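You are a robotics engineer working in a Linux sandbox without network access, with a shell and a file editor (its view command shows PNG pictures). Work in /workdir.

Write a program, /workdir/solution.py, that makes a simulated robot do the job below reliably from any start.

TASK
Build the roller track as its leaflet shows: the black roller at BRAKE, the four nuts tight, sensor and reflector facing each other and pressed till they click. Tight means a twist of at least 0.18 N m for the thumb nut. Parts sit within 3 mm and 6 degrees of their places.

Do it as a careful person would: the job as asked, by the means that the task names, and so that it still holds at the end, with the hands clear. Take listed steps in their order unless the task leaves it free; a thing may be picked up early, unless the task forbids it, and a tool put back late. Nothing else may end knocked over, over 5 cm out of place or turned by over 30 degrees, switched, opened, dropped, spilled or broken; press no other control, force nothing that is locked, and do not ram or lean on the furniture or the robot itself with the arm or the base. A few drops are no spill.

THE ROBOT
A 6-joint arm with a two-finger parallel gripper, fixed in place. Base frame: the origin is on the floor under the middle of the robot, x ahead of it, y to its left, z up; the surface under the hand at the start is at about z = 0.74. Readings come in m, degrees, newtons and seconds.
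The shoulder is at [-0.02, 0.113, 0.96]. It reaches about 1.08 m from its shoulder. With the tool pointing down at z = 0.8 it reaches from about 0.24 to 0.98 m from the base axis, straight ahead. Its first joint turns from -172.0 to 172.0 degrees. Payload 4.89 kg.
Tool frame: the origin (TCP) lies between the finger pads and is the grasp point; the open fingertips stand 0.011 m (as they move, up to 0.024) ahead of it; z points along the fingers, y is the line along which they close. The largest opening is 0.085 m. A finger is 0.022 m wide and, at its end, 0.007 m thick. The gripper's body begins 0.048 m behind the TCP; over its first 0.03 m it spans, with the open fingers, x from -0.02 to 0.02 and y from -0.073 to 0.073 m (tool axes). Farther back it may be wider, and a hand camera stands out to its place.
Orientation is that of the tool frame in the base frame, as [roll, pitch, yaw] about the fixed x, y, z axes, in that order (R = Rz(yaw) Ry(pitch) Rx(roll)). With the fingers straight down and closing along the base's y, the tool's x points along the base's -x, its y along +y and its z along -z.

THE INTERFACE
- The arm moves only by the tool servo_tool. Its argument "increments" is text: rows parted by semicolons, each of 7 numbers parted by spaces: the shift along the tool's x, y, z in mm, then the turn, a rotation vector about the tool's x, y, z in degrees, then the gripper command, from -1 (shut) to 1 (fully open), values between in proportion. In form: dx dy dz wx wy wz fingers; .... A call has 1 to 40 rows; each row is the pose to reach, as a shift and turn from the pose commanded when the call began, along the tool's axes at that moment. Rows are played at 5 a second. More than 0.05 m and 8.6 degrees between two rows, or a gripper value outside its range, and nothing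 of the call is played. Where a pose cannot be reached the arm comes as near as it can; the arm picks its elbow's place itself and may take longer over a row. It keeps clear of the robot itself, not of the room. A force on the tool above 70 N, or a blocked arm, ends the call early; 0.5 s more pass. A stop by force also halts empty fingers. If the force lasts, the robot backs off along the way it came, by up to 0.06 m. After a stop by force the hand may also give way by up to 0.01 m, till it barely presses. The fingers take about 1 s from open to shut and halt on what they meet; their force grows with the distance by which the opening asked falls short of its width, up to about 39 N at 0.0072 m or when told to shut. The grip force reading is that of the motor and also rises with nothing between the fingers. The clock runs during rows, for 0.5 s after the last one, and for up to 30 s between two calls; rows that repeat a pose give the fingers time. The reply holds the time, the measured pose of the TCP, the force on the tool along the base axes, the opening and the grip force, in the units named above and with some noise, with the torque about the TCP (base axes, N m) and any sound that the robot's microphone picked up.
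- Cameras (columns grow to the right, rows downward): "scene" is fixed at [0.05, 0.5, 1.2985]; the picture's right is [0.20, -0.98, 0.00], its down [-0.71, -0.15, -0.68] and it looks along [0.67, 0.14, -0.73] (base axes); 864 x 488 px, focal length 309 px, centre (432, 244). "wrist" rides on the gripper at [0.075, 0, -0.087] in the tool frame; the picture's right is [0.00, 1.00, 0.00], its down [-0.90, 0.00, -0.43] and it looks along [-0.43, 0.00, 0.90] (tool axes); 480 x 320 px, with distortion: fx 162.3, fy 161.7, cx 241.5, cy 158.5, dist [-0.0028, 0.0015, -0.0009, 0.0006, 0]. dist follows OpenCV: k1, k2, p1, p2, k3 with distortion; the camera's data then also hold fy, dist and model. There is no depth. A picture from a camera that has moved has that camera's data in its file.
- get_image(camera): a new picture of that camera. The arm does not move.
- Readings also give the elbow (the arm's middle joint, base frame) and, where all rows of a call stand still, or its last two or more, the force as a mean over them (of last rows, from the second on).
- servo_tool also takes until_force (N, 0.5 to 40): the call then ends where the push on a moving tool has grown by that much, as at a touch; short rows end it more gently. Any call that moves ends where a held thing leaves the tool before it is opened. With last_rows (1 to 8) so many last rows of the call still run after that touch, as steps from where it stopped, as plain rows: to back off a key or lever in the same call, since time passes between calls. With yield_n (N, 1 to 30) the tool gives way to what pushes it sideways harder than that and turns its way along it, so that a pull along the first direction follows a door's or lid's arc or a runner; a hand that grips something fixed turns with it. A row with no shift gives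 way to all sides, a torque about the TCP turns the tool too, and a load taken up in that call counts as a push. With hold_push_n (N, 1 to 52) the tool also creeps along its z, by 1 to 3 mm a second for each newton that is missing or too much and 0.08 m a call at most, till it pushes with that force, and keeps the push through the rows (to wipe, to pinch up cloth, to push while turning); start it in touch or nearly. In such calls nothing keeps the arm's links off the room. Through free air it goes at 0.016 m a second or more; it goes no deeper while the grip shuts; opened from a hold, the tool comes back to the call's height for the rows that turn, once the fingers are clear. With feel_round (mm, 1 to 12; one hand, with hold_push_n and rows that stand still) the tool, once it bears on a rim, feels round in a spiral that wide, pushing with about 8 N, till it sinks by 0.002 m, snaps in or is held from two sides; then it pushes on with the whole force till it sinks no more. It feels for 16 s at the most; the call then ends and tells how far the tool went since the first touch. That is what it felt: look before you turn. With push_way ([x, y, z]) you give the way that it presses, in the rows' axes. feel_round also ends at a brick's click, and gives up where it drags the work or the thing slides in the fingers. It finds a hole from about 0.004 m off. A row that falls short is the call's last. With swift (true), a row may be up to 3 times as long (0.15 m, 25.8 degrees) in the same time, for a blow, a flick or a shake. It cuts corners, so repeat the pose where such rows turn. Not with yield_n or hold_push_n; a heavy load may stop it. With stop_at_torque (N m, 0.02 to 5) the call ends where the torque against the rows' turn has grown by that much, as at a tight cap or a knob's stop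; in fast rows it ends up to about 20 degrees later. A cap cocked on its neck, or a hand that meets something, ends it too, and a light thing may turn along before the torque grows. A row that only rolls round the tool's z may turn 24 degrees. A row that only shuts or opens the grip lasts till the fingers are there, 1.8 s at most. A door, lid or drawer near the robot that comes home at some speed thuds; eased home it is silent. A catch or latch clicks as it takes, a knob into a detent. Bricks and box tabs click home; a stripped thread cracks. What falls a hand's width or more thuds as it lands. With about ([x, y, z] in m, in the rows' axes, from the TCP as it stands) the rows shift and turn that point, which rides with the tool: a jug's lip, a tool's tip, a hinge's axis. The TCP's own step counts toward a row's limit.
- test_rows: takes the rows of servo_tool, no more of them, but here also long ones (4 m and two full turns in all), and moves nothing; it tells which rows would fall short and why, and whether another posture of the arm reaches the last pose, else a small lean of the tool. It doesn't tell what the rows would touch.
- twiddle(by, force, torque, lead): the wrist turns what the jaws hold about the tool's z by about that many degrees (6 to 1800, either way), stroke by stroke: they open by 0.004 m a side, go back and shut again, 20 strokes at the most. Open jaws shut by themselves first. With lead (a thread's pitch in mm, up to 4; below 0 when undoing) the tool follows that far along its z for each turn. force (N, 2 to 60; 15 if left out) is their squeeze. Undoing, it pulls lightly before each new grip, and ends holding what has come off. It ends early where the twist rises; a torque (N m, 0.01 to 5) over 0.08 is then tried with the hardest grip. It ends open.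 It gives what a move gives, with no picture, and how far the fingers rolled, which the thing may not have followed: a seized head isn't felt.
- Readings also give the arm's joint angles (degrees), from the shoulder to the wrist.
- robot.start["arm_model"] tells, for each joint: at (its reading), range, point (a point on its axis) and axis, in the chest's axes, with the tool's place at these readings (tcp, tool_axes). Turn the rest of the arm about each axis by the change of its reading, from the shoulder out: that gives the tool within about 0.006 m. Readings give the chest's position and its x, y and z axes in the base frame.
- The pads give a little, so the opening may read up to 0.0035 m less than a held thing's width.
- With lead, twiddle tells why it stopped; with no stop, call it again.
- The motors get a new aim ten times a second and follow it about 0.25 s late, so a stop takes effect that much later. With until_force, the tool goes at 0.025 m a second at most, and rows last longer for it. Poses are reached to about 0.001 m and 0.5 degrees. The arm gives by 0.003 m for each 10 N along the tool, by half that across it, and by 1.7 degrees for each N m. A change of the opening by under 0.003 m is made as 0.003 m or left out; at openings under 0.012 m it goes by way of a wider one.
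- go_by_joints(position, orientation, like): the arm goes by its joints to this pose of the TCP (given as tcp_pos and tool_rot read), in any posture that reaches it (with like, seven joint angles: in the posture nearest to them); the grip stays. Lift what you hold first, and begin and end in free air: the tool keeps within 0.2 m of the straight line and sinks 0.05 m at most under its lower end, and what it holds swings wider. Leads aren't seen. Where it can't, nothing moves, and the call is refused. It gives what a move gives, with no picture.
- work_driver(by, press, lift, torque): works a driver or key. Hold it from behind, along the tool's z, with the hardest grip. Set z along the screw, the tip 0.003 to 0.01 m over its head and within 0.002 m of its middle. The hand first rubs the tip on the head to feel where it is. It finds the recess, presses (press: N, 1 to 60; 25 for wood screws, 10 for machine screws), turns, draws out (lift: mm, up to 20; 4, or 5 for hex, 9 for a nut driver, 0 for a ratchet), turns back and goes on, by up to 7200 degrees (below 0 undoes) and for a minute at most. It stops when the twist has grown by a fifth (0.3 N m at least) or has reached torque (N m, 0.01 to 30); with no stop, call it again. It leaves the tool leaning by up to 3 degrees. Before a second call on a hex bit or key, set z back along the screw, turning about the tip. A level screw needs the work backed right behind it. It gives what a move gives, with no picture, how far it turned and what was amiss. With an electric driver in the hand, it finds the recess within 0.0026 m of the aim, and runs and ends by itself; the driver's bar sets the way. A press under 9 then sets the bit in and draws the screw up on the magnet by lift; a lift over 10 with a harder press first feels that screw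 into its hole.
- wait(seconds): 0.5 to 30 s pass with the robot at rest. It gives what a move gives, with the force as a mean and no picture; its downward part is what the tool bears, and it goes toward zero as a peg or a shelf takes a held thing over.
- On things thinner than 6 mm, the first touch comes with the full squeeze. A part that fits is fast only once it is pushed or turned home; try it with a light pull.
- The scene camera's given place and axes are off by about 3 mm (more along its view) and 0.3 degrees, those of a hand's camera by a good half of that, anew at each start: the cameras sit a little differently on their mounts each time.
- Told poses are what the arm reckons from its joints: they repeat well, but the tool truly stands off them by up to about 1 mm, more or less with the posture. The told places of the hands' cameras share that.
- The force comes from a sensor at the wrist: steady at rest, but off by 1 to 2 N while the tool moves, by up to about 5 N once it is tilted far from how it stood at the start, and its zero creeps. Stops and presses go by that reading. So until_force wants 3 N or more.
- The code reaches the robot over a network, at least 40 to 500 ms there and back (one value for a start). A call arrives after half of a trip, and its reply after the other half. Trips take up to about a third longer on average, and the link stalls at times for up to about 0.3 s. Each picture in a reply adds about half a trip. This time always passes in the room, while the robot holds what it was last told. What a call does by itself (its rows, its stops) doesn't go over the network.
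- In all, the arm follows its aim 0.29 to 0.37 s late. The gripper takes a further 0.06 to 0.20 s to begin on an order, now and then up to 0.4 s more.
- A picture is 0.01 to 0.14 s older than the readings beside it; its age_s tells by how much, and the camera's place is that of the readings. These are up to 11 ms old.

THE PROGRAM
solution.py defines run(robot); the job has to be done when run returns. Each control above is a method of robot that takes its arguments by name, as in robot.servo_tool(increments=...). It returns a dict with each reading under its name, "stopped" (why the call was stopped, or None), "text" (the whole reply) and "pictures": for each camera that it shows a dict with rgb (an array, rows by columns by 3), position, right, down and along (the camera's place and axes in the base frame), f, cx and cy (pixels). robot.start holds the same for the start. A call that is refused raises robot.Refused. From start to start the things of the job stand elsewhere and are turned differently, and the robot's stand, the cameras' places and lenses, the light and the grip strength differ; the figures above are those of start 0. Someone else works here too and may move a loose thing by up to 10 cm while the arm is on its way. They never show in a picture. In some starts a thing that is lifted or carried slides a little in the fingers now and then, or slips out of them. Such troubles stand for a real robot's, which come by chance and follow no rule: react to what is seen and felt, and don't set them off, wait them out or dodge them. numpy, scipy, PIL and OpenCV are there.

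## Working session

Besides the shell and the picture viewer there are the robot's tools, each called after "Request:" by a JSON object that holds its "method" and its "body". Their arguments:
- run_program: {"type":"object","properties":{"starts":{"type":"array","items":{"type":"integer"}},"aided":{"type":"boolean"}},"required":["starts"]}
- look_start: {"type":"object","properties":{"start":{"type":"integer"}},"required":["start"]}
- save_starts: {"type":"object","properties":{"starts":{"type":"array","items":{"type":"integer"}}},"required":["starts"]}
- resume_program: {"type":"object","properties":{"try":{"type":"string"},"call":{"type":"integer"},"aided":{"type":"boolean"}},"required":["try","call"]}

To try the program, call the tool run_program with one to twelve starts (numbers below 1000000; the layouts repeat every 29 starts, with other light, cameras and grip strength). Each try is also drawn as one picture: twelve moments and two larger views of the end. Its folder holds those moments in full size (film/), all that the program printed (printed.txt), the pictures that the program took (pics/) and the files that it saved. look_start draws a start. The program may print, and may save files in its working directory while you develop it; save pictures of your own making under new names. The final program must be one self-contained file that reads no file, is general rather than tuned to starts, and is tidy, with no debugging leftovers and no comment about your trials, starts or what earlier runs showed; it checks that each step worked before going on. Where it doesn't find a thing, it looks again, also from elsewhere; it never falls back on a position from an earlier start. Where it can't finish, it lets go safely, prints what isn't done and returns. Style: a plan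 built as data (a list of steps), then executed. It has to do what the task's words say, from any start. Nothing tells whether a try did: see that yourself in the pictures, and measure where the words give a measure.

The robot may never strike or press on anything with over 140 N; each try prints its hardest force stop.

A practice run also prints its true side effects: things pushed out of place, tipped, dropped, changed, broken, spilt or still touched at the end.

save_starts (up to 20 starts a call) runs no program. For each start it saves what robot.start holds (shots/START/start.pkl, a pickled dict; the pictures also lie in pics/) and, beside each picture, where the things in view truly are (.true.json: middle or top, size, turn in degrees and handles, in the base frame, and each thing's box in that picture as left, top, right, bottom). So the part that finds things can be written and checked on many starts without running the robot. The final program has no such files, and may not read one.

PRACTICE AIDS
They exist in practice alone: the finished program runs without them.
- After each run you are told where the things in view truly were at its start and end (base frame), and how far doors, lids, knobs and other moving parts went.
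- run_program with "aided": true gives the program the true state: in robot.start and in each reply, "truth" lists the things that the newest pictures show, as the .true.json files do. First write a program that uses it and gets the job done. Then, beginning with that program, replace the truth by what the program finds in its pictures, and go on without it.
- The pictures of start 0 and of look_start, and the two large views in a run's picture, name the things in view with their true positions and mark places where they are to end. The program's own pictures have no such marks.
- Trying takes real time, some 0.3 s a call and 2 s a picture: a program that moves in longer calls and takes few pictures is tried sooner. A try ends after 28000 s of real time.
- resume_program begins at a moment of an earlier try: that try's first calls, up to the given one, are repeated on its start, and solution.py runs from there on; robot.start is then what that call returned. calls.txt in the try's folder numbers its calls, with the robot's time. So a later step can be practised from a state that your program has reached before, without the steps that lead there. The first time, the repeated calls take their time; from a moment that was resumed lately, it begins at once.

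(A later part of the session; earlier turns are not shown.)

```bash
cd /workdir; cat src/a_geom.py src/b_parts.py
```

```text
"""Builds the roller track of the leaflet: rollers, rails, nuts, end stop, reflector and sensor.

Lengths are in mm and angles in degrees. Things are found by their colour in the hand camera's
pictures and measured by fitting the edges of their models to the edges seen.
"""
from dataclasses import dataclass, field
from functools import cache, cached_property
from heapq import heappop, heappush
from itertools import count, cycle, product

import cv2
import numpy as np
from scipy.optimize import minimize
from scipy.spatial import cKDTree
from scipy.spatial.transform import Rotation

X, Y, Z = np.eye(3)
TABLE_HEIGHT = 740.0


class Trouble(Exception):
    """Something didn't work; the step may be tried again."""


# ---------------------------------------------------------------------------------------------
# Geometry
# ---------------------------------------------------------------------------------------------

def turn(axis, degrees):
    return cv2.Rodrigues(np.radians(degrees) * np.asarray(axis, float))[0]


def unit(v):
    v = np.asarray(v, float)
    return v / np.maximum(np.linalg.norm(v, axis=-1, keepdims=True), 1e-12)


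def heading(v):
    return np.degrees(np.arctan2(v[1], v[0]))


def angle(a, b):
    return np.degrees(np.arccos(np.clip(unit(a) @ unit(b), -1, 1)))


def wrap(degrees):
    return (degrees + 180) % 360 - 180


def down(azimuth):
    """The tool pointing down, with its x (the camera's side) toward this azimuth."""
    return turn(Z, azimuth) @ np.diag([1.0, -1.0, -1.0])


class Pose:
    """A position p and a rotation R. Calling it carries points out of its own axes."""

    def __init__(self, p=(0, 0, 0), R=np.eye(3)):
        self.p, self.R = np.array(p, float), np.array(R, float)

    def __call__(self, points):
        return np.asarray(points, float) @ self.R.T + self.p

    def __mul__(self, other):
        return Pose(self(other.p), self.R @ other.R)

    def __add__(self, shift):
        return Pose(self.p + shift, self.R)

    @property
    def inv(self):
        return Pose(-self.R.T @ self.p, self.R.T)

    @property
    def six(self):
        """Shift and rotation vector."""
        return np.r_[self.p, Rotation.from_matrix(self.R).as_rotvec(degrees=True)]

    @staticmethod
    def of(six):
        return Pose(six[:3], turn(six[3:], 1))

    def moved(self, six, about):
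        """Shifted along the axes of another pose, and turned about them."""
        return about * Pose.of(six) * about.inv * self


class Shape:
    """Convex solids, which hide and obstruct, and points on the edges that a camera can see."""

    SPACING = 1.5

    def __init__(self):
        self.solids, self.corners, self.rods, self.lines = [], [], [], []

    def line(self, a, b, face1, face2):
        a, b = np.asarray(a, float), np.asarray(b, float)
        n = max(1, round(np.linalg.norm(b - a) / self.SPACING))
        points = a + np.outer((np.arange(n) + 0.5) / n, b - a)
        self.lines.append(np.hstack([points, np.tile(np.r_[unit(b - a), face1, face2], (n, 1))]))
        return self

    def prism(self, outline, low, high, at=Pose(), solid=True, edges=True):
        """A counter-clockwise outline drawn out along z."""
        flat = np.c_[np.asarray(outline, float), np.zeros(len(outline))]
        sides = unit(np.cross(np.roll(flat, -1, 0) - flat, Z)) @ at.R.T
        bottom, top, up = at(flat + low * Z), at(flat + high * Z), at.R[:, 2]
        if solid:
            normals = np.vstack([sides, up, -up])
            self.solids.append((normals, np.sum(normals * np.vstack([bottom, top[0], bottom[0]]), 1)))
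            self.corners.append(np.vstack([bottom, top]))
        for i in range(len(flat) if edges else 0):
            self.line(bottom[i - 1], bottom[i], sides[i - 1], -up)
            self.line(top[i - 1], top[i], sides[i - 1], up)
            self.line(bottom[i], top[i], sides[i - 1], sides[i])
        return self

    def box(self, xs, ys, zs, **how):
        (x0, x1), (y0, y1) = sorted(xs), sorted(ys)
        return self.prism([(x0, y0), (x1, y0), (x1, y1), (x0, y1)], *zs, **how)

    def ring(self, radius, z, facing, at=Pose(), rim=False):
        """The mouth of a hole in a face, or the rim of a rod."""
        a = np.linspace(0, 2 * np.pi, max(12, round(2 * np.pi * radius / self.SPACING)), endpoint=False)
        out = np.c_[np.cos(a), np.sin(a), 0 * a]
        face = np.tile(facing * Z, (len(a), 1))
        directions = [np.cross(Z, out), face, out if rim else face]
        self.lines.append(np.hstack([at(radius * out + z * Z)] + [v @ at.R.T for v in directions]))
        return self

    def rod(self, radius, low, high, at=Pose(), rims=(-1, 1), edges=True):
        a = np.linspace(0, 2 * np.pi, 16, endpoint=False)
        self.prism(radius * np.c_[np.cos(a), np.sin(a)], low, high, at, edges=False)
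        if edges:
            heights = np.arange(low + self.SPACING / 2, high, self.SPACING)
            self.rods.append((at(np.outer(heights, Z)), at.R[:, 2], radius))
            for facing in rims:
                self.ring(radius, high if facing > 0 else low, facing, at, rim=True)
        return self

    def edges(self, eye):
        """Points on the edges that face the eye, and the edges' directions there."""
        rows = np.vstack(self.lines)
        sight = eye - rows[:, :3]
        rows = rows[(np.sum(sight * rows[:, 6:9], 1) > 0) | (np.sum(sight * rows[:, 9:], 1) > 0)]
        points, along = [rows[:, :3]], [rows[:, 3:6]]
        for middles, axis, radius in self.rods:
            out = eye - middles[0]
            out = out - axis * (out @ axis)
            c = min(radius / max(np.linalg.norm(out), 1e-6), 0.99)
            for side in (-1, 1):
                across = side * np.sqrt(1 - c * c) * np.cross(axis, unit(out))
                points.append(middles + radius * (c * unit(out) + across))
                along.append(np.tile(axis, (len(middles), 1)))
        return np.vstack(points), np.vstack(along)

    def hides(self, eye, points, margin=-0.15):
        hidden = np.zeros(len(points), bool)
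        for normals, offsets in self.solids:
            rate = normals @ (points - eye).T
            t = (offsets + margin - normals @ eye)[:, None] / np.where(np.abs(rate) < 1e-9, 1e-9, rate)
            enters, leaves = np.where(rate < 0, t, 0).max(0), np.where(rate >= 0, t, 1).min(0)
            hidden |= np.maximum(enters, 0) < np.minimum(leaves, 1)
        return hidden

    @cached_property
    def skeleton(self):
        return np.vstack(self.corners + [np.vstack(self.lines)[::3, :3]])

    def distance(self, points):
        """How near the nearest of the points comes, up to 90 mm; below 0 inside."""
        points = points[np.all((points > self.skeleton.min(0) - 90) & (points < self.skeleton.max(0) + 90), 1)]
        return min((normals @ points.T - offsets[:, None]).max(0).min(initial=90) for normals, offsets in self.solids)

    def gap(self, pose, other, place):
        """How near this shape, in its pose, comes to another one in its place."""
        relative = pose.inv * place
        return min(self.distance(relative(other.skeleton)), other.distance(relative.inv(self.skeleton)))


# ---------------------------------------------------------------------------------------------
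# The parts. The frame's origin is on the table under its middle; its x points to the end stop
# and its y to the red bracket. A part's origin is its middle, with the axes it has when mounted.
# ---------------------------------------------------------------------------------------------

SLOTS = [-146 + 46 * k for k in range(7)]          # the first is the one marked BRAKE
STUDS = list(product((-123, 107), (-60, 60)))
STUD_TOP, RAIL_TOP, PLATE_TOP = 88, 76, 60
PEG_X, PEG_Y, PEG_TOP = 61, 86, 74
PIN_X, PIN_TOP = 168, 64
CRADLE_HEIGHT = 6                                  # how far it holds a roller off the table
ALONG_X, ALONG_Y = Pose(R=np.c_[Y, Z, X]), Pose(R=turn(X, -90))
ON_TABLE = (30, 30, 0, 0, 0, 20)                   # how far a pose may be off, axis by axis
RELEASE = 6                                        # how much wider the fingers open at a seat
FINGERTIP = 23.7                                   # ahead of the TCP, with the fingers nearly shut


def fingertip(opening):
    """How far ahead of the TCP the fingertips stand; they swing back as they open."""
    return np.sqrt(57.5 ** 2 - (opening / 2 - 5.7) ** 2) - 33.6


def frame_shape():
    shape = Shape()
    outline = [(-180, 4), (180, 4), (180, PLATE_TOP)]
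    for x in SLOTS[::-1]:
        outline += [(x + 7.4, PLATE_TOP), (x + 4.5, 57), (x + 4.5, 43),
                    (x - 4.5, 43), (x - 4.5, 57), (x - 7.4, PLATE_TOP)]
    outline.append((-180, PLATE_TOP))
    for side in (-1, 1):
        plate = sorted((53 * side, 67 * side))
        shape.prism(outline, *plate, at=Pose(R=turn(X, 90)), solid=False)
        shape.box((-180, 180), plate, (4, 43), edges=False)
        for tooth in zip([-180] + [x + 4.5 for x in SLOTS], [x - 4.5 for x in SLOTS] + [180]):
            shape.box(tooth, plate, (42, PLATE_TOP - 1), edges=False)
        shape.rod(3.8, 44, PIN_TOP - 1, Pose((PIN_X, 25 * side, 0)), rims=(1,))
        shape.box((PEG_X - 13.2, PEG_X + 13.2), (67 * side, 100 * side), (48.3, PLATE_TOP))
        shape.box((PEG_X - 4, PEG_X + 4), (PEG_Y * side - 4, PEG_Y * side + 4), (PLATE_TOP, PEG_TOP), edges=False)
        shape.line((PEG_X - 12, 93 * side, PLATE_TOP), (PEG_X + 12, 93 * side, PLATE_TOP), Z, Z)
    for x, y in STUDS:
        shape.rod(2.8, PLATE_TOP, STUD_TOP - 1.5, Pose((x, y, 0)), rims=(1,))
    for x, top in ((-165.2, 23), (0, 23.8), (PIN_X, 43.8)):
        shape.box((x - 10.9, x + 10.9), (-53, 53), (4, top))
    return shape


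def cradle_shape():
    """One slot, round the middle of its roller: a floor and two rows of posts."""
    shape = Shape().box((-32, 32), (-42, 42), (-21, -17))
    return shape.box((-23, 23), (28, 42), (-17, 0)).box((-23, 23), (-42, -28), (-17, 0))


def drilled_bar(half, radius, holes):
    shape = Shape().box(*[(-h, h) for h in half])
    for hole, facing in product(holes, (-1, 1)):
        shape.ring(radius, facing * half[2], facing, Pose((*hole, 0)))
    return shape


@dataclass
class Grasp:
    tool: Pose          # in the part's axes
    width: float
    cost: float = 0.0


def grasp(contact, approach, closing, past, width, cost=0.0):
    """The pads meet the part round the contact point; the fingertips reach so far past it."""
    approach = unit(approach)
    axes = np.c_[np.cross(closing, approach), closing, approach]
    return Grasp(Pose(np.asarray(contact, float) - (fingertip(width) - past) * approach, axes), width, cost)


def turning_grasps(half, closing, width, middle=(0, 0, 0)):
    """Grasps of a block over each face and slanting over each edge round the closing axis."""
    a, b = [axis for axis in (X, Y, Z) if not axis @ closing]
    found = []
    for sign_a, sign_b, slant, side in product((-1, 1), (-1, 1), (0, 35, 45, 55, 90), (-1, 1)):
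        c, s = np.cos(np.radians(slant)), np.sin(np.radians(slant))
        inset = min(a @ half, b @ half, 11)
        contact = middle + (sign_a * a * (slant < 90) + sign_b * b * (slant > 0)) * (half - inset)
        rooms = [(2 * (axis @ half) - inset - 2.5 - 11 * across) / ahead
                 for axis, ahead, across in ((a, c, s), (b, s, c)) if ahead > 0.1]
        found.append(grasp(contact, -sign_a * c * a - sign_b * s * b, side * closing, min(*rooms, 7), width))
    return found


@dataclass(eq=False)
class Kind:
    name: str
    colour: str
    shape: Shape
    rests: list = None              # the ways it can lie on the table, as poses over the table
    symmetries: list = None
    grasps: list = None             # those with which it can be mounted
    turning: list = field(default_factory=list)     # those with which it can be turned over
    faces: list = ()                # for each: points a mm apart, its normal, and the points' tints
    patches: list = ()              # the corners of its places of another colour
    margin: float = 5.0             # between finger and part before the fingers shut
    clarity: float = 0.78           # the share of its edges that shows in a good picture
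    play: tuple = (3, 1, 1, 0.1, 4, 0.5)            # how far it may be off in the fingers


def resting(shape, *rotations):
    return [Pose(-Z * (np.vstack(shape.corners) @ R.T)[:, 2].min(), R) for R in rotations]


def spins(axis, angles):
    return [Pose(R=turn(axis, a)) for a in angles]


def roller_kind(name, colour):
    shape = Shape().rod(15, -48.7, 48.7, ALONG_Y, rims=())
    for end in (-1, 1):
        shape.ring(15, 48.9 * end, -end, ALONG_Y).ring(14.2, 49.7 * end, end, ALONG_Y).ring(12, 50 * end, end, ALONG_Y)
        shape.rod(3.9, *sorted((51 * end, 66 * end)), ALONG_Y, rims=(end,))
    grasps = [grasp((0, shift, 0), turn(X, lean) @ -Z, X, past, 30, cost=(10 - past) + abs(shift) / 2)
              for lean in (10, 0, -8, -15, -21, -27, -33, -39, -45)
              for past, shift in ((10, 0), (7.5, 0), (5.5, 0), (7, -6), (6, 9))]
    grasps += [grasp((0, shift, 0), turn(X, lean) @ -Z, X, 7.5, 30, cost=30)
               for lean in (0, -15, -27) for shift in (-20, 20)]
    symmetries = [a * b for a in spins(Z, (0, 180)) for b in spins(Y, (0, -8, 8, -15, 15, -30, 30, -42, 42))]
    ends = Shape().rod(12, -51, -49, ALONG_Y).rod(12, 49, 51, ALONG_Y).corners
    return Kind(name, colour, shape, [Pose((15 + CRADLE_HEIGHT) * Z)], symmetries, grasps, patches=ends, margin=6)


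def rail_kind():
    shape = drilled_bar((150, 8, 8), 3.65, [(-115, 0), (115, 0)])
    grasps = [grasp((x, 0, 0), -Z, -Y, 5, 16, cost) for x, cost in ((26, 0), (40, 6), (55, 14))]
    return Kind("guide rail", "white", shape, resting(shape, np.eye(3)), spins(Z, (0, 180)), grasps, clarity=0.95)


def nut_kind():
    shape = Shape().rod(12.9, -2, 7.2).rod(7, -7.4, -1, rims=(-1,)).ring(3, 7.2, 1).ring(3, -7.4, -1)
    grasps = [grasp((0, 0, 2.5), turn(Y, lean) @ -Z, Y, 6.5 - abs(lean) / 8, 26) for lean in (0, 10, -10, 20, -20)]
    for side, slant in product((-1, 1), (35, 45, 55, 125)):
        # The fingertips' corners keep just off the table, whether the nut lies flat or stands on its rim.
        approach = turn(Y, side * slant) @ -Z
        tip = np.sign(approach) * ((10.5, 0, 4.9) - 11 * np.abs(approach[::-1]))
        grasps.append(grasp(tip, approach, Y, 0, 26))
    rests = resting(shape, *[turn(Y, a) for a in (0, 180, 90, -90)])
    return Kind("thumb nut", "dark", shape, rests, spins(Z, range(0, 360, 15)), grasps[:1], grasps[1:],
                clarity=0.5, play=(2, 0.5, 0.6, 0, 0, 0))


def stop_kind():
    half = np.array([9, 40, 18])
    shape = drilled_bar(half, 4.4, [(0, -25), (0, 25)])
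    grasps = [grasp((0, 0, 6), turn(X, lean) @ -Z, X, 8, 18) for lean in (0, -10, -20, 10, 20)]
    symmetries = [a * b for a in spins(Z, (0, 180)) for b in spins(Y, (0, 180))]
    return Kind("end stop", "orange", shape, resting(shape, np.eye(3), turn(Y, 90)), symmetries, grasps,
                turning_grasps(half, Y, 80))


def optic_kind(name, colour, window):
    """Sensor and reflector: a block with a socket below, an arrow on top and a window toward y."""
    half = np.array([11, 9, 22])
    shape = Shape().box(*[(-h, h) for h in half])
    if window == "lens":
        shape.rod(8, 8, 13, Pose((0, 0, 11)) * ALONG_Y, edges=False)
    else:
        shape.box((-9, 9), (8, 11.5), (0, 20), edges=False)
    depth = np.vstack(shape.corners)[:, 1].max()
    faces = []
    for axis, side in product((X, Y, Z), (-1, 1)):
        x, y, z = np.array(list(product(*[[side * h] if a else np.arange(2 - h, h - 1) for a, h in zip(axis, half)]))).T
        pane = (y == 9) & (np.hypot(x, z - 11) < 8 if window == "lens" else z >= 0)
        arrow, socket = (z == 22) & (y > -6) & (abs(x) < (6 - y) * 0.55), (z == -22) & (abs(x) < 5) & (abs(y) < 5)
        points = np.c_[x, np.where(pane, depth, y), z]
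        blur = np.exp(-np.sum((points[:, None] - points) ** 2, 2) / 4.5)
        faces.append((points, side * axis, blur @ np.select([pane, arrow, socket], [0.2, 0, 0.45], 1) / blur.sum(1)))
    rests = resting(shape, np.eye(3), *[turn(X, 90) @ turn(Z, a) for a in (0, 90, 180, 270)], turn(X, 180))
    grasps = [grasp((0, 0, 11), -Z, side * X, 11, 22) for side in (-1, 1)]
    turning = (turning_grasps(half, X, 22) + turning_grasps(half, Y, 9 + depth, (0, (depth - 9) / 2, 0)))
    return Kind(name, colour, shape, rests, [Pose()], grasps, turning, faces, shape.corners[1:],
                margin=7, clarity=0.72, play=(3, 1, 1, 0.1, 1, 0.5))


SEAM = np.array([(*side * half * axis + along * np.cross(Z, axis) - 6 * Z, *side * axis)
                 for axis, half in ((X, 11), (Y, 9)) for side in (-1, 1) for along in range(-7, 8)])
FRAME = frame_shape()
BLUE_ROLLER, BLACK_ROLLER = roller_kind("blue roller", "blue"), roller_kind("black roller", "dark")
RAIL, NUT, END_STOP = rail_kind(), nut_kind(), stop_kind()
SENSOR, REFLECTOR = optic_kind("sensor", "yellow", "lens"), optic_kind("reflector", "red", "mirror")
TRACK = Kind("frame", None, FRAME)
CRADLE = Kind("cradle", None, cradle_shape())
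LEAFLET = Kind("leaflet", None, Shape().prism([(135, 0), (260, 0), (260, 300), (215, 300)], -215, 215, ALONG_X))
ROLLERS = [BLUE_ROLLER, BLACK_ROLLER]
KINDS = [*ROLLERS, RAIL, NUT, END_STOP, SENSOR, REFLECTOR]


@dataclass(eq=False)
class Thing:
    kind: Kind
    pose: Pose
    score: float = 0.0
    seen_from: float = np.inf       # the camera's distance; more, if only a part of it showed
    sure: bool = False              # whether it is known how it lies


@cache
def hand_shape(opening):
    """Fingers, their linkages, palm, wrist and camera, in the tool's axes."""
    h = opening / 2
    tip, crank = fingertip(opening), 0.58 - np.arcsin((h - 5.7) / 57.5)
    elbow = np.array([30.6, -83.5]) + 37.7 * np.array([np.cos(crank), np.sin(crank)])
    finger = [(h, tip), (h, tip - 44), (h + 13, tip - 44), (h + 11, tip - 6), (h + 7, tip)]
    linkage = [(h + 2, tip - 42), (8, -78), (30, -90), elbow, (h + 31, tip - 49), (h + 12, tip - 39)]
    shape = Shape()
    for half in spins(Z, (0, 180)):
        for outline, depth in ((finger, 11), (linkage, 15)):
            shape.prism(cv2.convexHull(np.float32(outline))[:, 0], -depth, depth, half * ALONG_X)
    shape.box((-32, 32), (-38, 38), (-80, -62)).box((-40, 40), (-45, 45), (-150, -75))
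    return shape.box((-55, 55), (-55, 55), (-290, -150)).box((55, 100), (-22, 22), (-120, -74))
```

```bash
cd /workdir; cat src/c_see.py src/d_arm.py
```

```text
# ---------------------------------------------------------------------------------------------
# Seeing
# ---------------------------------------------------------------------------------------------

MOUNT_SPREAD = (0.35, 0.35, 0.7, 0.035, 0.035, 0.035)
TABLE_COLOUR = np.array([170, 154, 125], np.float32)
GAMMA = 1.7     # blur makes bright things look larger, unless pixels are raised to this power
BLOOM = 0.4     # by how many pixels a burnt-out white still spreads


def table_colour(rgb):
    """Of the pale colours that fill much of the picture, the table top's is the most yellowish."""
    warm, yellowish = -np.diff(np.log(rgb + 8)).transpose(2, 0, 1)
    pale = (rgb[..., 0] > 70) & (warm > -0.08) & (warm < 0.32)
    counts, bins = np.histogram(yellowish[pale], 20, (0.02, 0.42))
    tan = pale & (np.abs(yellowish - bins[:-1][counts >= 0.15 * counts.max()][-1] + 0.02) < 0.08)
    return np.median(rgb[tan], 0) if tan.mean() > 0.02 else TABLE_COLOUR


def colour_masks(rgb):
    """Sorts the pixels by colour, with the table top as the measure of cast and brightness."""
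    even = rgb * (TABLE_COLOUR / table_colour(rgb)).astype(np.float32)
    hue, saturation, value = cv2.split(cv2.cvtColor(even, cv2.COLOR_RGB2HSV))
    bare = (hue > 24) & (hue < 56) & (saturation > 0.16) & (saturation < 0.42) & (value > 55)
    around = [cv2.blur(cv2.blur(v, (41, 41)), (41, 41)) for v in (value * bare, bare.astype(np.float32))]
    light = value / ((around[0] + 0.5) / (around[1] + 0.5 / TABLE_COLOUR[0]))
    vivid = value * saturation > 25
    neutral = (saturation < 0.15) | ((hue > 150) & (hue < 280) & (saturation < 0.36))
    least_yellow = np.interp(light, (0.5, 0.9, 1), (0.66, 0.46, 0.34))
    return {"table": bare,
            "blue": vivid & (hue > 200) & (hue < 240) & (saturation > 0.42),
            "red": vivid & ((hue > 340) | (hue < 13)) & (saturation > 0.3),
            "orange": vivid & (hue >= 13) & (hue < 31) & (saturation > 0.42),
            "yellow": vivid & (hue > 33) & (hue < 60) & (saturation > least_yellow),
            "white": (saturation < 0.17) & ((light > 1.08) | (rgb.min(2) > 240)),
            "dark": ~vivid & (light < np.where(neutral, 0.8, np.interp(saturation, (0.15, 0.3), (0.75, 0.42)))),
            "grey": neutral,
            "glare": rgb[..., 0] > 248}


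def fill_hull(mask, pixels, shade):
    cv2.fillConvexPoly(mask, cv2.convexHull(np.rint(16 * pixels).astype(np.int32)), shade, shift=4)


class View:
    """A picture with its camera. told is the camera's pose as the robot gives it."""

    def __init__(self, picture, mount=Pose()):
        axes = np.array([picture["right"], picture["down"], picture["along"]]).T
        self.told = Pose(1000 * np.array(picture["position"]), Rotation.from_matrix(axes).as_matrix())
        self.eye = self.told * mount
        self.focal = np.array([picture["f"], picture.get("fy", picture["f"])], float)
        self.centre = np.array([picture["cx"], picture["cy"]], float)
        self.dist = np.array(picture.get("dist", np.zeros(5)), float)
        self.rgb = cv2.GaussianBlur(picture["rgb"].astype(np.float32), (0, 0), 0.6)
        self.light = cv2.GaussianBlur((picture["rgb"].astype(np.float32) / 255) ** GAMMA, (0, 0), 0.6)
        self.colours = colour_masks(self.rgb)
        self.free = np.zeros(self.rgb.shape[:2], bool)
        self.free[3:-3, 3:-3] = True

    def project(self, points):
        q = (points - self.eye.p) @ self.eye.R
        x, y = (np.clip(q[..., i] / np.maximum(q[..., 2], 1e-3), -4, 4) for i in (0, 1))
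        r = x * x + y * y
        k1, k2, p1, p2, k3 = self.dist
        m = 1 + r * (k1 + r * (k2 + r * k3))
        bent = [x * m + 2 * p1 * x * y + p2 * (r + 2 * x * x), y * m + p1 * (r + 2 * y * y) + 2 * p2 * x * y]
        return np.stack(bent, -1) * self.focal + self.centre

    def ground(self, pixels, height):
        """Where the rays through these pixels come down to this height."""
        flat = (np.asarray(pixels, float) - self.centre) / self.focal
        rays = np.c_[flat, np.ones(len(flat))] @ self.eye.R.T
        return self.eye.p + rays * ((height - self.eye.p[2]) / np.minimum(rays[:, 2:], -1e-3))

    def at(self, mask, points):
        """The mask's values where the points appear; nought outside the picture."""
        pixels = np.rint(self.project(points)).astype(int)
        inside = np.all((pixels >= 0) & (pixels < mask.shape[::-1]), -1)
        pixels[~inside] = 0
        return mask[pixels[..., 1], pixels[..., 0]] * inside

    def cover(self, hulls, grow=0):
        """The pixels covered by the convex hulls of these sets of points."""
        mask = np.zeros(self.free.shape, np.uint8)
        for points in hulls:
            if np.any((points - self.eye.p) @ self.eye.R[:, 2] > 5):
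                fill_hull(mask, self.project(points), 1)
        return (cv2.dilate(mask, np.ones((2 * grow + 1,) * 2)) if grow else mask) > 0

    def outline(self, shape, pose, grow=0):
        return self.cover([pose(corners) for corners in shape.corners], grow)

    def mask_hand(self, tool, opening, grow):
        """Leaves the gripper out of the picture's free part."""
        self.free &= ~self.cover([tool(corners) for corners in hand_shape(round(opening)).corners[:5]], grow)


def match_edges(view, shape, pose, reach, others):
    """For the model's visible edge points: the image's normals, how far along them the nearest
    edge lies, and how clear it is."""
    eye = pose.inv(view.eye.p)
    points, along = shape.edges(eye)
    keep = view.at(view.free, pose(points))
    points, along = points[keep], along[keep]
    keep = ~shape.hides(eye, points)
    points, along = pose(points[keep]), along[keep] @ pose.R.T
    for other, place in others:
        keep = ~other.hides(place.inv(view.eye.p), place.inv(points), 1.5)
        points, along = points[keep], along[keep]
    pixels = view.project(points)
    tangents = unit(view.project(points + 0.5 * along) - pixels)
    normals = tangents[:, ::-1] * [1, -1]
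    pairs = cKDTree(pixels).query_pairs(2.6, output_type="ndarray")
    gaps = pixels[pairs[:, 0]] - pixels[pairs[:, 1]]
    crowded = pairs[np.abs(np.einsum("nkc,nc->nk", normals[pairs], gaps)).max(1) > 0.9]
    keep = ~np.isin(np.arange(len(points)), crowded)
    if not keep.any():
        return None
    points, pixels, tangents, normals = points[keep], pixels[keep], tangents[keep], normals[keep]
    steps = np.arange(-reach - 1, reach + 1.1, 0.5)
    lines = pixels[:, None] + steps[:, None] * normals[:, None]
    profile = 0
    for k in (-1, 0, 1):
        spots = (lines + k * tangents[:, None]).astype(np.float32)
        profile = profile + cv2.remap(view.light, spots, None, cv2.INTER_CUBIC, borderMode=cv2.BORDER_REPLICATE) / 3
    burnt = profile.min(2) > 0.96
    profile *= 255 / GAMMA / (profile.mean(1, keepdims=True) + 0.004) ** (1 - 1 / GAMMA)
    slope = np.linalg.norm(profile[:, 2:] - profile[:, :-2], axis=2)
    before, here, after, steps = slope[:, :-2], slope[:, 1:-1], slope[:, 2:], steps[2:-2]
    merit = ((here >= before) & (here > after)) * np.sqrt(here) * np.exp(-(steps / reach) ** 2)
    best = np.arange(len(points)), merit.argmax(1)
    bend = np.minimum(before[best] - 2 * here[best] + after[best], -1e-6)
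    offsets = steps[best[1]] + np.clip(0.25 * (before[best] - after[best]) / bend, -0.5, 0.5)
    sides = [burnt[best[0], np.clip(best[1] + 2 + k, 0, burnt.shape[1] - 1)].astype(float) for k in (-4, 4)]
    offsets += BLOOM * (sides[1] - sides[0])
    return points, normals, offsets, np.clip((here[best] - 3) / 14, 0, 1) * (merit[best] > 0)


def fit(views, shape, pose, spread, about=None, reaches=(4, 3, 2, 2, 1.5), others=(), attached=(), mount=None,
        directions=1.6):
    """Moves the pose, about the given axes and as freely as spread allows, till the model's edges
    lie on those seen. Attached things move with it; others only hide. With mount, the camera's
    error of mounting is fitted as well. Returns the pose, the share of the edges that agree, and
    the mount. Rare directions count more, and full agreement takes edges in so many directions."""
    about = about or Pose(pose.p)
    spread = np.r_[spread, np.zeros(6) if mount is None else MOUNT_SPREAD]
    stiffness, total, agreement = 1 / np.maximum(spread, 1e-5) ** 2, np.zeros(12), 0.0
    for reach in reaches:
        normal, pull, shares = np.diag(stiffness), -stiffness * total, []
        group = [(shape, pose)] + [(thing.kind.shape, pose * thing.pose) for thing in attached]
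        hiding = group + [(thing.kind.shape, thing.pose) for thing in others]
        for view in views:
            found = [match_edges(view, *member, reach, [h for h in hiding if h is not member]) for member in group]
            if not any(found):
                continue
            points, normals, offsets, clear = map(np.concatenate, zip(*filter(None, found)))
            q = view.eye.inv(points)
            lateral = normals * view.focal / q[:, 2:]
            g = np.c_[lateral, -np.sum(lateral * q[:, :2], 1) / q[:, 2]]
            world = g @ view.eye.R.T
            jacobian = np.c_[world @ about.R, np.radians(np.cross(points - about.p, world)) @ about.R,
                             -g, -np.radians(np.cross(q, g))]
            weights = clear / (1 + (offsets / max(0.45, 0.35 * reach)) ** 2)
            normal += jacobian.T @ (jacobian * weights[:, None])
            pull += jacobian.T @ (weights * offsets)
            rarity = np.sum(normals @ np.linalg.inv(normals.T @ normals + 3 * np.eye(2)) * normals, 1)
            shares.append(rarity @ ((np.abs(offsets) < 0.7) & (clear > 0.1)) / max(rarity.sum(), directions))
        if not shares:
            return pose, 0.0, mount
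        step = np.linalg.solve(normal, pull)
        total += step
        pose, about, agreement = pose.moved(step[:6], about), about + about.R @ step[:3], np.mean(shares)
        if mount is not None:
            mount = mount * Pose.of(step[6:])
            for view in views:
                view.eye = view.told * mount
    return pose, agreement, mount


def best_fit(view, kind, guesses, spread, enough, others=(), **how):
    """Fits from one guess after the other, till one agrees well enough in edges and colour.
    The later the guess, the better it has to be."""
    best, bar = None, -1
    for i, guess in enumerate(guesses):
        pose, agreement, _ = fit([view], kind.shape, guess, spread, others=others, **how)
        if kind.colour:
            agreement *= min(1, 0.4 + colour_share(view, kind, pose, others))
        if agreement - 0.003 * i > bar:
            best, bar = (pose, agreement), agreement - 0.003 * i + 0.04
        if best[1] > enough:
            break
    return best


def visible(view, usable, kind, pose):
    """The share of a part's edges that lies in usable pixels."""
    return view.at(usable, pose(kind.shape.edges(pose.inv(view.eye.p))[0])).mean()


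def bareness(view, spot):
    """The share of a hand-sized patch round the spot that shows bare table."""
    patch = np.array([(x, y, 0) for x, y in product(range(-45, 46, 9), repeat=2)])
    return view.at(view.colours["table"] & view.free, spot + patch).mean()


def colour_share(view, kind, pose, others=()):
    """How much of the visible outline of the part's body has the part's colour."""
    inside = view.cover([pose(kind.shape.corners[0])]) & view.free & ~view.cover(map(pose, kind.patches))
    for other in others:
        inside &= ~view.outline(other.kind.shape, other.pose)
    if kind.colour in ("yellow", "orange", "red"):      # glare gives these the table's colour
        inside &= view.colours[kind.colour] | ~view.colours["glare"]
    return (inside & view.colours[kind.colour]).sum() / max(inside.sum(), 15)


def hole_shows(view, rail):
    """Whether a rail's top has a dark spot where its nearer hole should be."""
    x = 115 * np.sign(rail.inv(view.eye.p)[0])
    shades = view.at(view.rgb[..., 2], rail([(x + shift, 0, 8) for shift in range(-14, 15)]))
    return shades[8:-8].min() <= 0.65 * np.median(shades)


def top_shows(view, nut):
    """Whether a held nut's top is evenly dark. If it has slid up the fingers, their flanks show there."""
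    disc = [(x, y, 7.2) for x, y in product(range(-10, 11), repeat=2) if np.hypot(x, y) <= 10.5]
    shades = view.at(view.rgb.mean(2), nut(disc))
    return np.percentile(shades, 97) < np.median(shades) + 50 and colour_share(view, NUT, nut) > 0.68


def evidence(view, kind, pose):
    """How well arrow, socket, window and seam show where this pose puts them, in pixels."""
    def pixels(points, normals):
        eye = pose.inv(view.eye.p)
        facing = np.maximum(np.sum(unit(eye - points) * normals, 1) - 0.25, 0)
        shown = view.at(view.free, pose(points)) & ~kind.shape.hides(eye, points)
        return shown * facing * view.focal.prod() / np.sum((eye - points) ** 2, 1)

    red = np.array([view.at(view.rgb[..., 0], pose(SEAM[:, :3] + z * Z)) for z in (-3, -0.6, 0.6, 3)]) + 5
    total = pixels(SEAM[:, :3], SEAM[:, 3:]) @ np.clip(12 * (1 - red[1:3].min(0) / red[::3].min(0)), -1, 1)
    for points, normal, tints in kind.faces:
        weights = pixels(points, normal)
        if weights.any():
            shifts = np.array(list(product((-1, 0, 1), repeat=3)))
            seen = view.at(view.light[..., 0] - view.light[..., 2], pose(points + shifts[shifts @ normal == 0, None]))
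            seen = seen / max(np.percentile(seen[:, weights > 0], 80), 0.012)
            total -= (16 if normal[2] else 3) * np.min(np.minimum((seen - tints) ** 2, 0.6) @ weights)
    return total


def attitudes(views, thing, middle):
    """The two likeliest ways in which a part could lie at this spot of the table."""
    kind, found = thing.kind, []
    spread = (9, 9, 1, 2, 2, 9) if kind.faces else (9, 9, 0.03, 0, 0, 9)    # a block tips if it lies on its window
    yaw = heading(thing.pose.R[:, 0 if abs(thing.pose.R[2, 0]) < 0.5 else 1])
    for rest, swing in product(kind.rests, range(0, 360, 30)):
        pose = Pose(middle, turn(Z, yaw + swing)) * rest
        pose, agreement, _ = fit(views, kind.shape, pose, spread, reaches=(5, 3, 2, 2, 1.5))
        score = 60 * agreement + sum(evidence(view, kind, pose) for view in views) if kind.faces else 200 * agreement
        found.append(Thing(kind, pose, score - 20 * (rest.R[2, 2] < -0.5)))
    best, *others = sorted(found, key=lambda other: -other.score)
    same = [best.pose * symmetry for symmetry in kind.symmetries]
    return best, next(other for other in others if all(np.trace(pose.R.T @ other.pose.R) < 2.4 for pose in same))


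def perch(views, roller, others):
    """Where a roller lies, at whatever height and slope, and how well the pictures agree on it."""
    sight, found = roller.pose.p - views[0].eye.p, []
    for rise, slope, shift in product((0, -6, 6, 12, 20, 30), (0, -10, 10, -22, 22), (0, -6, 6)):
        guess = roller.pose * Pose(shift * Y, turn(X, slope)) + sight * rise / sight[2]
        pose, agreement, _ = fit(views, roller.kind.shape, guess, (5, 5, 5, 5, 0, 5), guess, others=others)
        found.append((pose, agreement * np.mean([colour_share(view, roller.kind, pose, others) for view in views])))
        if found[-1][1] > 0.8:
            break
    return max(found, key=lambda candidate: candidate[1])


def match_blob(view, kind, rest, blob, usable):
    """The pose, lying as rest does, whose outline best covers a blob, and how well it does."""
    rows, columns = np.nonzero(blob)
    spots = view.ground(np.c_[columns, rows], rest.p[2])
    middle = np.r_[spots[:, :2].mean(0), 0]
    pad = 10 + int(0.3 * max(np.ptp(rows), np.ptp(columns)))
    top, left = max(rows.min() - pad, 0), max(columns.min() - pad, 0)
    window = np.s_[top:rows.max() + pad, left:columns.max() + pad]
    seen, counted = blob[window], usable[window]

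    def placed(v):
        return Pose(middle + [v[0], v[1], 0], turn(Z, v[2])) * rest

    def misfit(v):
        mask, pose = np.zeros(seen.shape, np.uint8), placed(v)
        window_shows = kind.faces and pose.inv(view.eye.p)[1] > 0
        for corners, shade in zip(kind.shape.corners, (1, 0) if window_shows else (1,)):
            fill_hull(mask, view.project(pose(corners)) - (left, top), shade)
        mask = (mask > 0) & counted
        return -(mask & seen).sum() / (mask | seen).sum()

    longest = heading(np.linalg.svd(spots[:, :2] - middle[:2], full_matrices=False)[2][0])
    start = min(([0, 0, longest + a] for a in range(0, 360 if kind.faces else 180, 15)), key=misfit)
    simplex = start + np.vstack([np.zeros(3), np.diag([5, 5, 5])])
    best = minimize(misfit, start, method="Nelder-Mead", options={"initial_simplex": simplex, "maxfev": 60})
    return placed(best.x), -best.fun


def detect(view, kind, table, hidden):
    """The parts of this kind that lie on the table, outside the hidden pixels."""
    usable = view.free & ~hidden
    mask = (view.colours[kind.colour] & usable).astype(np.uint8)
    if kind.colour == "dark":
        mask = cv2.morphologyEx(mask, cv2.MORPH_OPEN, np.ones((3, 3)))
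    mask = cv2.morphologyEx(mask, cv2.MORPH_CLOSE, np.ones((3, 3)))
    blobs, labels, stats, middles = cv2.connectedComponentsWithStats(mask)
    size = np.sort(np.ptp(kind.shape.corners[0], axis=0))
    things = []
    for i in range(1, blobs):
        sight = view.ground(middles[i:i + 1], table + 15)[0] - view.eye.p
        area = stats[i, 4] * (sight @ view.eye.R[:, 2]) ** 3 / np.linalg.norm(sight) / view.focal.prod()
        if stats[i, 4] < 20 or angle(sight, -Z) > 62 or not 0.35 * size[0] * size[1] < area < 2.2 * size[1] * size[2]:
            continue
        blob = labels == i
        near, far = (cv2.dilate(blob.astype(np.uint8), np.ones((k, k))) > 0 for k in (7, 17))
        if view.colours["table"][far & ~near & usable].sum() < 0.2 * (far & ~near & usable).sum():
            continue
        best = None
        for rest in kind.rests:
            pose, overlap = match_blob(view, kind, rest + table * Z, blob, usable)
            if overlap < 0.4:
                continue
            guesses = [pose + shift * unit(sight * (1, 1, 0)) for shift in (0, -4, -8, 4)]
            pose, agreement = best_fit(view, kind, guesses, ON_TABLE, 0.85)
            whole = max(visible(view, usable, kind, pose), 0.1)
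            thing = Thing(kind, pose, (overlap + 2 * agreement) / 3 * whole ** 0.5, np.linalg.norm(sight) / whole)
            thing.dbg = (round(overlap, 2), round(agreement, 2), round(whole, 2))  #D
            if best is None or thing.score > best.score:
                best = thing
        if best is not None and best.score > (0.72 if kind.colour == "dark" else 0.55):
            things.append(best)
    return things


def frame_guess(view, table):
    """Where grey bars round two windows of bare table show, or None. The ends aren't told apart."""
    cell = 5
    middle = view.ground([view.centre], table)[0]
    grid = np.stack(np.meshgrid(*[np.arange(-950, 950, cell)] * 2, [0]), -1)[:, :, 0] + middle + 35 * Z
    plan = (view.at(view.colours["grey"] & view.free, grid).astype(np.float32)
            - view.at(view.colours["table"] & view.free, grid))
    u, v = np.meshgrid(*[np.arange(-230, 231, cell)] * 2)
    best, found = 0.8, None
    for yaw in range(0, 180, 3):
        x, y = np.abs(np.tensordot(turn(Z, -yaw)[:2, :2], [u, v], 1))
        bars = (x < 180) & (y < 68) & ((y > 52) | (x < 11) | (x > 155))
        bare = ((x > 25) & (x < 135) & (y < 35)) | ((x < 180) & (y > 85) & (y < 110))
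        scores = cv2.matchTemplate(plan, (bars / bars.sum() - bare / bare.sum()).astype(np.float32), cv2.TM_CCORR)
        row, column = np.unravel_index(scores.argmax(), scores.shape)
        if scores.max() > best:
            best, found = scores.max(), Pose(grid[row + len(u) // 2, column + len(u) // 2] - 35 * Z, turn(Z, yaw))
    frame_guess.best = best  #D
    return found


# ---------------------------------------------------------------------------------------------
# Moving
# ---------------------------------------------------------------------------------------------

class Arm:
    """Moves the tool along straight lines, within the range of the elbow and the wrist."""

    WRIST, OFFSET, LINK = 242, 134, 100     # TCP to wrist centre, and on to the forearm's end
    STRETCH, ROLL = 812, 168                # the elbow stays short of straight
    TWIST = 0.27                            # N m; a nut counts as tight from 0.18 on

    def __init__(self, robot):
        self.robot, start = robot, robot.start
        self.shoulder = 1000 * np.add(start["chest position"], start["arm_model"]["point"][0])
        self.opening, self.snapped = 85.0, False
        self.note(start)

    def note(self, reply):
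        self.reply, self.width = reply, 1000 * reply["grip_width"]
        self.pose = Pose(1000 * np.array(reply["tcp_pos"]),
                         Rotation.from_euler("xyz", reply["tool_rot"], degrees=True).as_matrix())
        self.snapped |= "snap" in reply["text"] or "click" in reply["text"]
        return reply["stopped"]

    def wrist(self, p, z):
        """For a TCP and its z: the first wrist joint's two ends, and the second one's axis."""
        centre = p - self.WRIST * z
        out = centre - self.shoulder
        side = turn(Z, heading(out) - np.degrees(np.arcsin(min(self.OFFSET / np.hypot(*out[:2]), 1)))) @ Y
        axis = unit(np.cross(z, side))
        return centre - self.LINK * axis - np.outer((self.OFFSET, 0), side), axis

    def posture(self, pose):
        """How far the arm is stretched, and the last joint's angle."""
        x, z = pose.R[:, 0], pose.R[:, 2]
        ends, axis = self.wrist(pose.p, z)
        return np.linalg.norm(ends[0] - self.shoulder), np.degrees(np.arctan2(np.cross(x, axis) @ z, -axis @ x))

    def reaches(self, *poses):
        return all(220 < stretch < self.STRETCH and abs(roll) < self.ROLL for stretch, roll in map(self.posture, poses))

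    def drawn_in(self, pose):
        """The pose, brought toward the shoulder as far as it takes to reach it."""
        for _ in range(3):
            excess = max(self.posture(pose)[0] - self.STRETCH, 0)
            pose = pose + 1.05 * excess * unit((self.shoulder - pose.p) * (1, 1, 0))
        return pose

    def path(self, start, goal, step):
        """The poses of the rows. The last joint turns evenly, so it never passes its limits."""
        rolls = self.posture(start)[1], self.posture(goal)[1]

        def between(t):
            p, z = start.p + t * (goal.p - start.p), unit(start.R[:, 2] + t * (goal.R[:, 2] - start.R[:, 2]))
            x = turn(z, rolls[0] + t * (rolls[1] - rolls[0])) @ -self.wrist(p, z)[1]
            return Pose(p, np.c_[x, np.cross(z, x), z])

        rows = 1
        while rows < 200:
            poses = [between(k / rows) for k in range(1, rows)] + [goal]
            steps = np.array([(a.inv * b).six for a, b in zip([start] + poses, poses)])
            worst = np.max(np.linalg.norm(steps.reshape(-1, 2, 3), axis=2) / (step, 7.5))
            if worst <= 1:
                return [self.drawn_in(pose) for pose in poses]
            rows = max(rows + 1, int(rows * worst))
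        raise Trouble("the arm has no smooth way there")

    def play(self, poses, **options):
        """Plays the poses as rows; tells why they were stopped, or None."""
        for i in range(0, len(poses), 40):
            rows = [[*(self.pose.inv * pose).six, self.opening / 42.5 - 1] for pose in poses[i:i + 40]]
            text = "; ".join(" ".join(f"{value:.3f}" for value in row) for row in rows)
            if self.note(self.robot.servo_tool(increments=text, **options)):
                break
        return self.reply["stopped"]

    def through(self, *goals, step=35, **options):
        poses, goals = [], [self.drawn_in(goal) for goal in goals]
        for start, goal in zip([self.pose] + goals, goals):
            poses += self.path(start, goal, step)
        return self.play(poses + poses[-1:], **options)

    def move(self, *goals, **options):
        """A move on which nothing is to be met."""
        if self.through(*goals, **options):
            raise Trouble(self.reply["stopped"])
        if np.linalg.norm(self.pose.p - self.drawn_in(goals[-1]).p) > 15:
            raise Trouble("the arm didn't get where it was sent")

    def touch(self, goal, force=6, step=2):
        """Goes slowly toward the goal till the tool meets something; tells whether it did.
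        The force reading wavers, so a touch has to come twice."""
        return all(self.through(goal, step=step, until_force=force) for _ in range(2))

    def sink(self, goal):
        """Goes slowly down toward the goal for as long as the tool gets any lower."""
        height = np.inf
        while self.pose.p[2] < height - 1:
            height = self.pose.p[2]
            if not self.through(goal, step=1.5, until_force=6):
                return

    def fingers(self, opening):
        self.opening = float(np.clip(opening, 0, 85))
        if self.play([self.pose]) and self.opening > self.width:    # a stop halts opening fingers too
            self.play([self.pose])

    def feel_round(self):
        """Spirals round under a light push downward, till the held part sinks in."""
        self.play([self.pose] * 5, hold_push_n=12, feel_round=3, push_way=(-self.pose.R[2]).tolist())

    def twiddle(self, degrees):
        """Screws the nut between the fingers down; tells why it stopped, or None."""
        stopped = self.note(self.robot.twiddle(by=degrees, force=15, torque=self.TWIST, lead=1))
        self.opening = self.width
        return stopped
```

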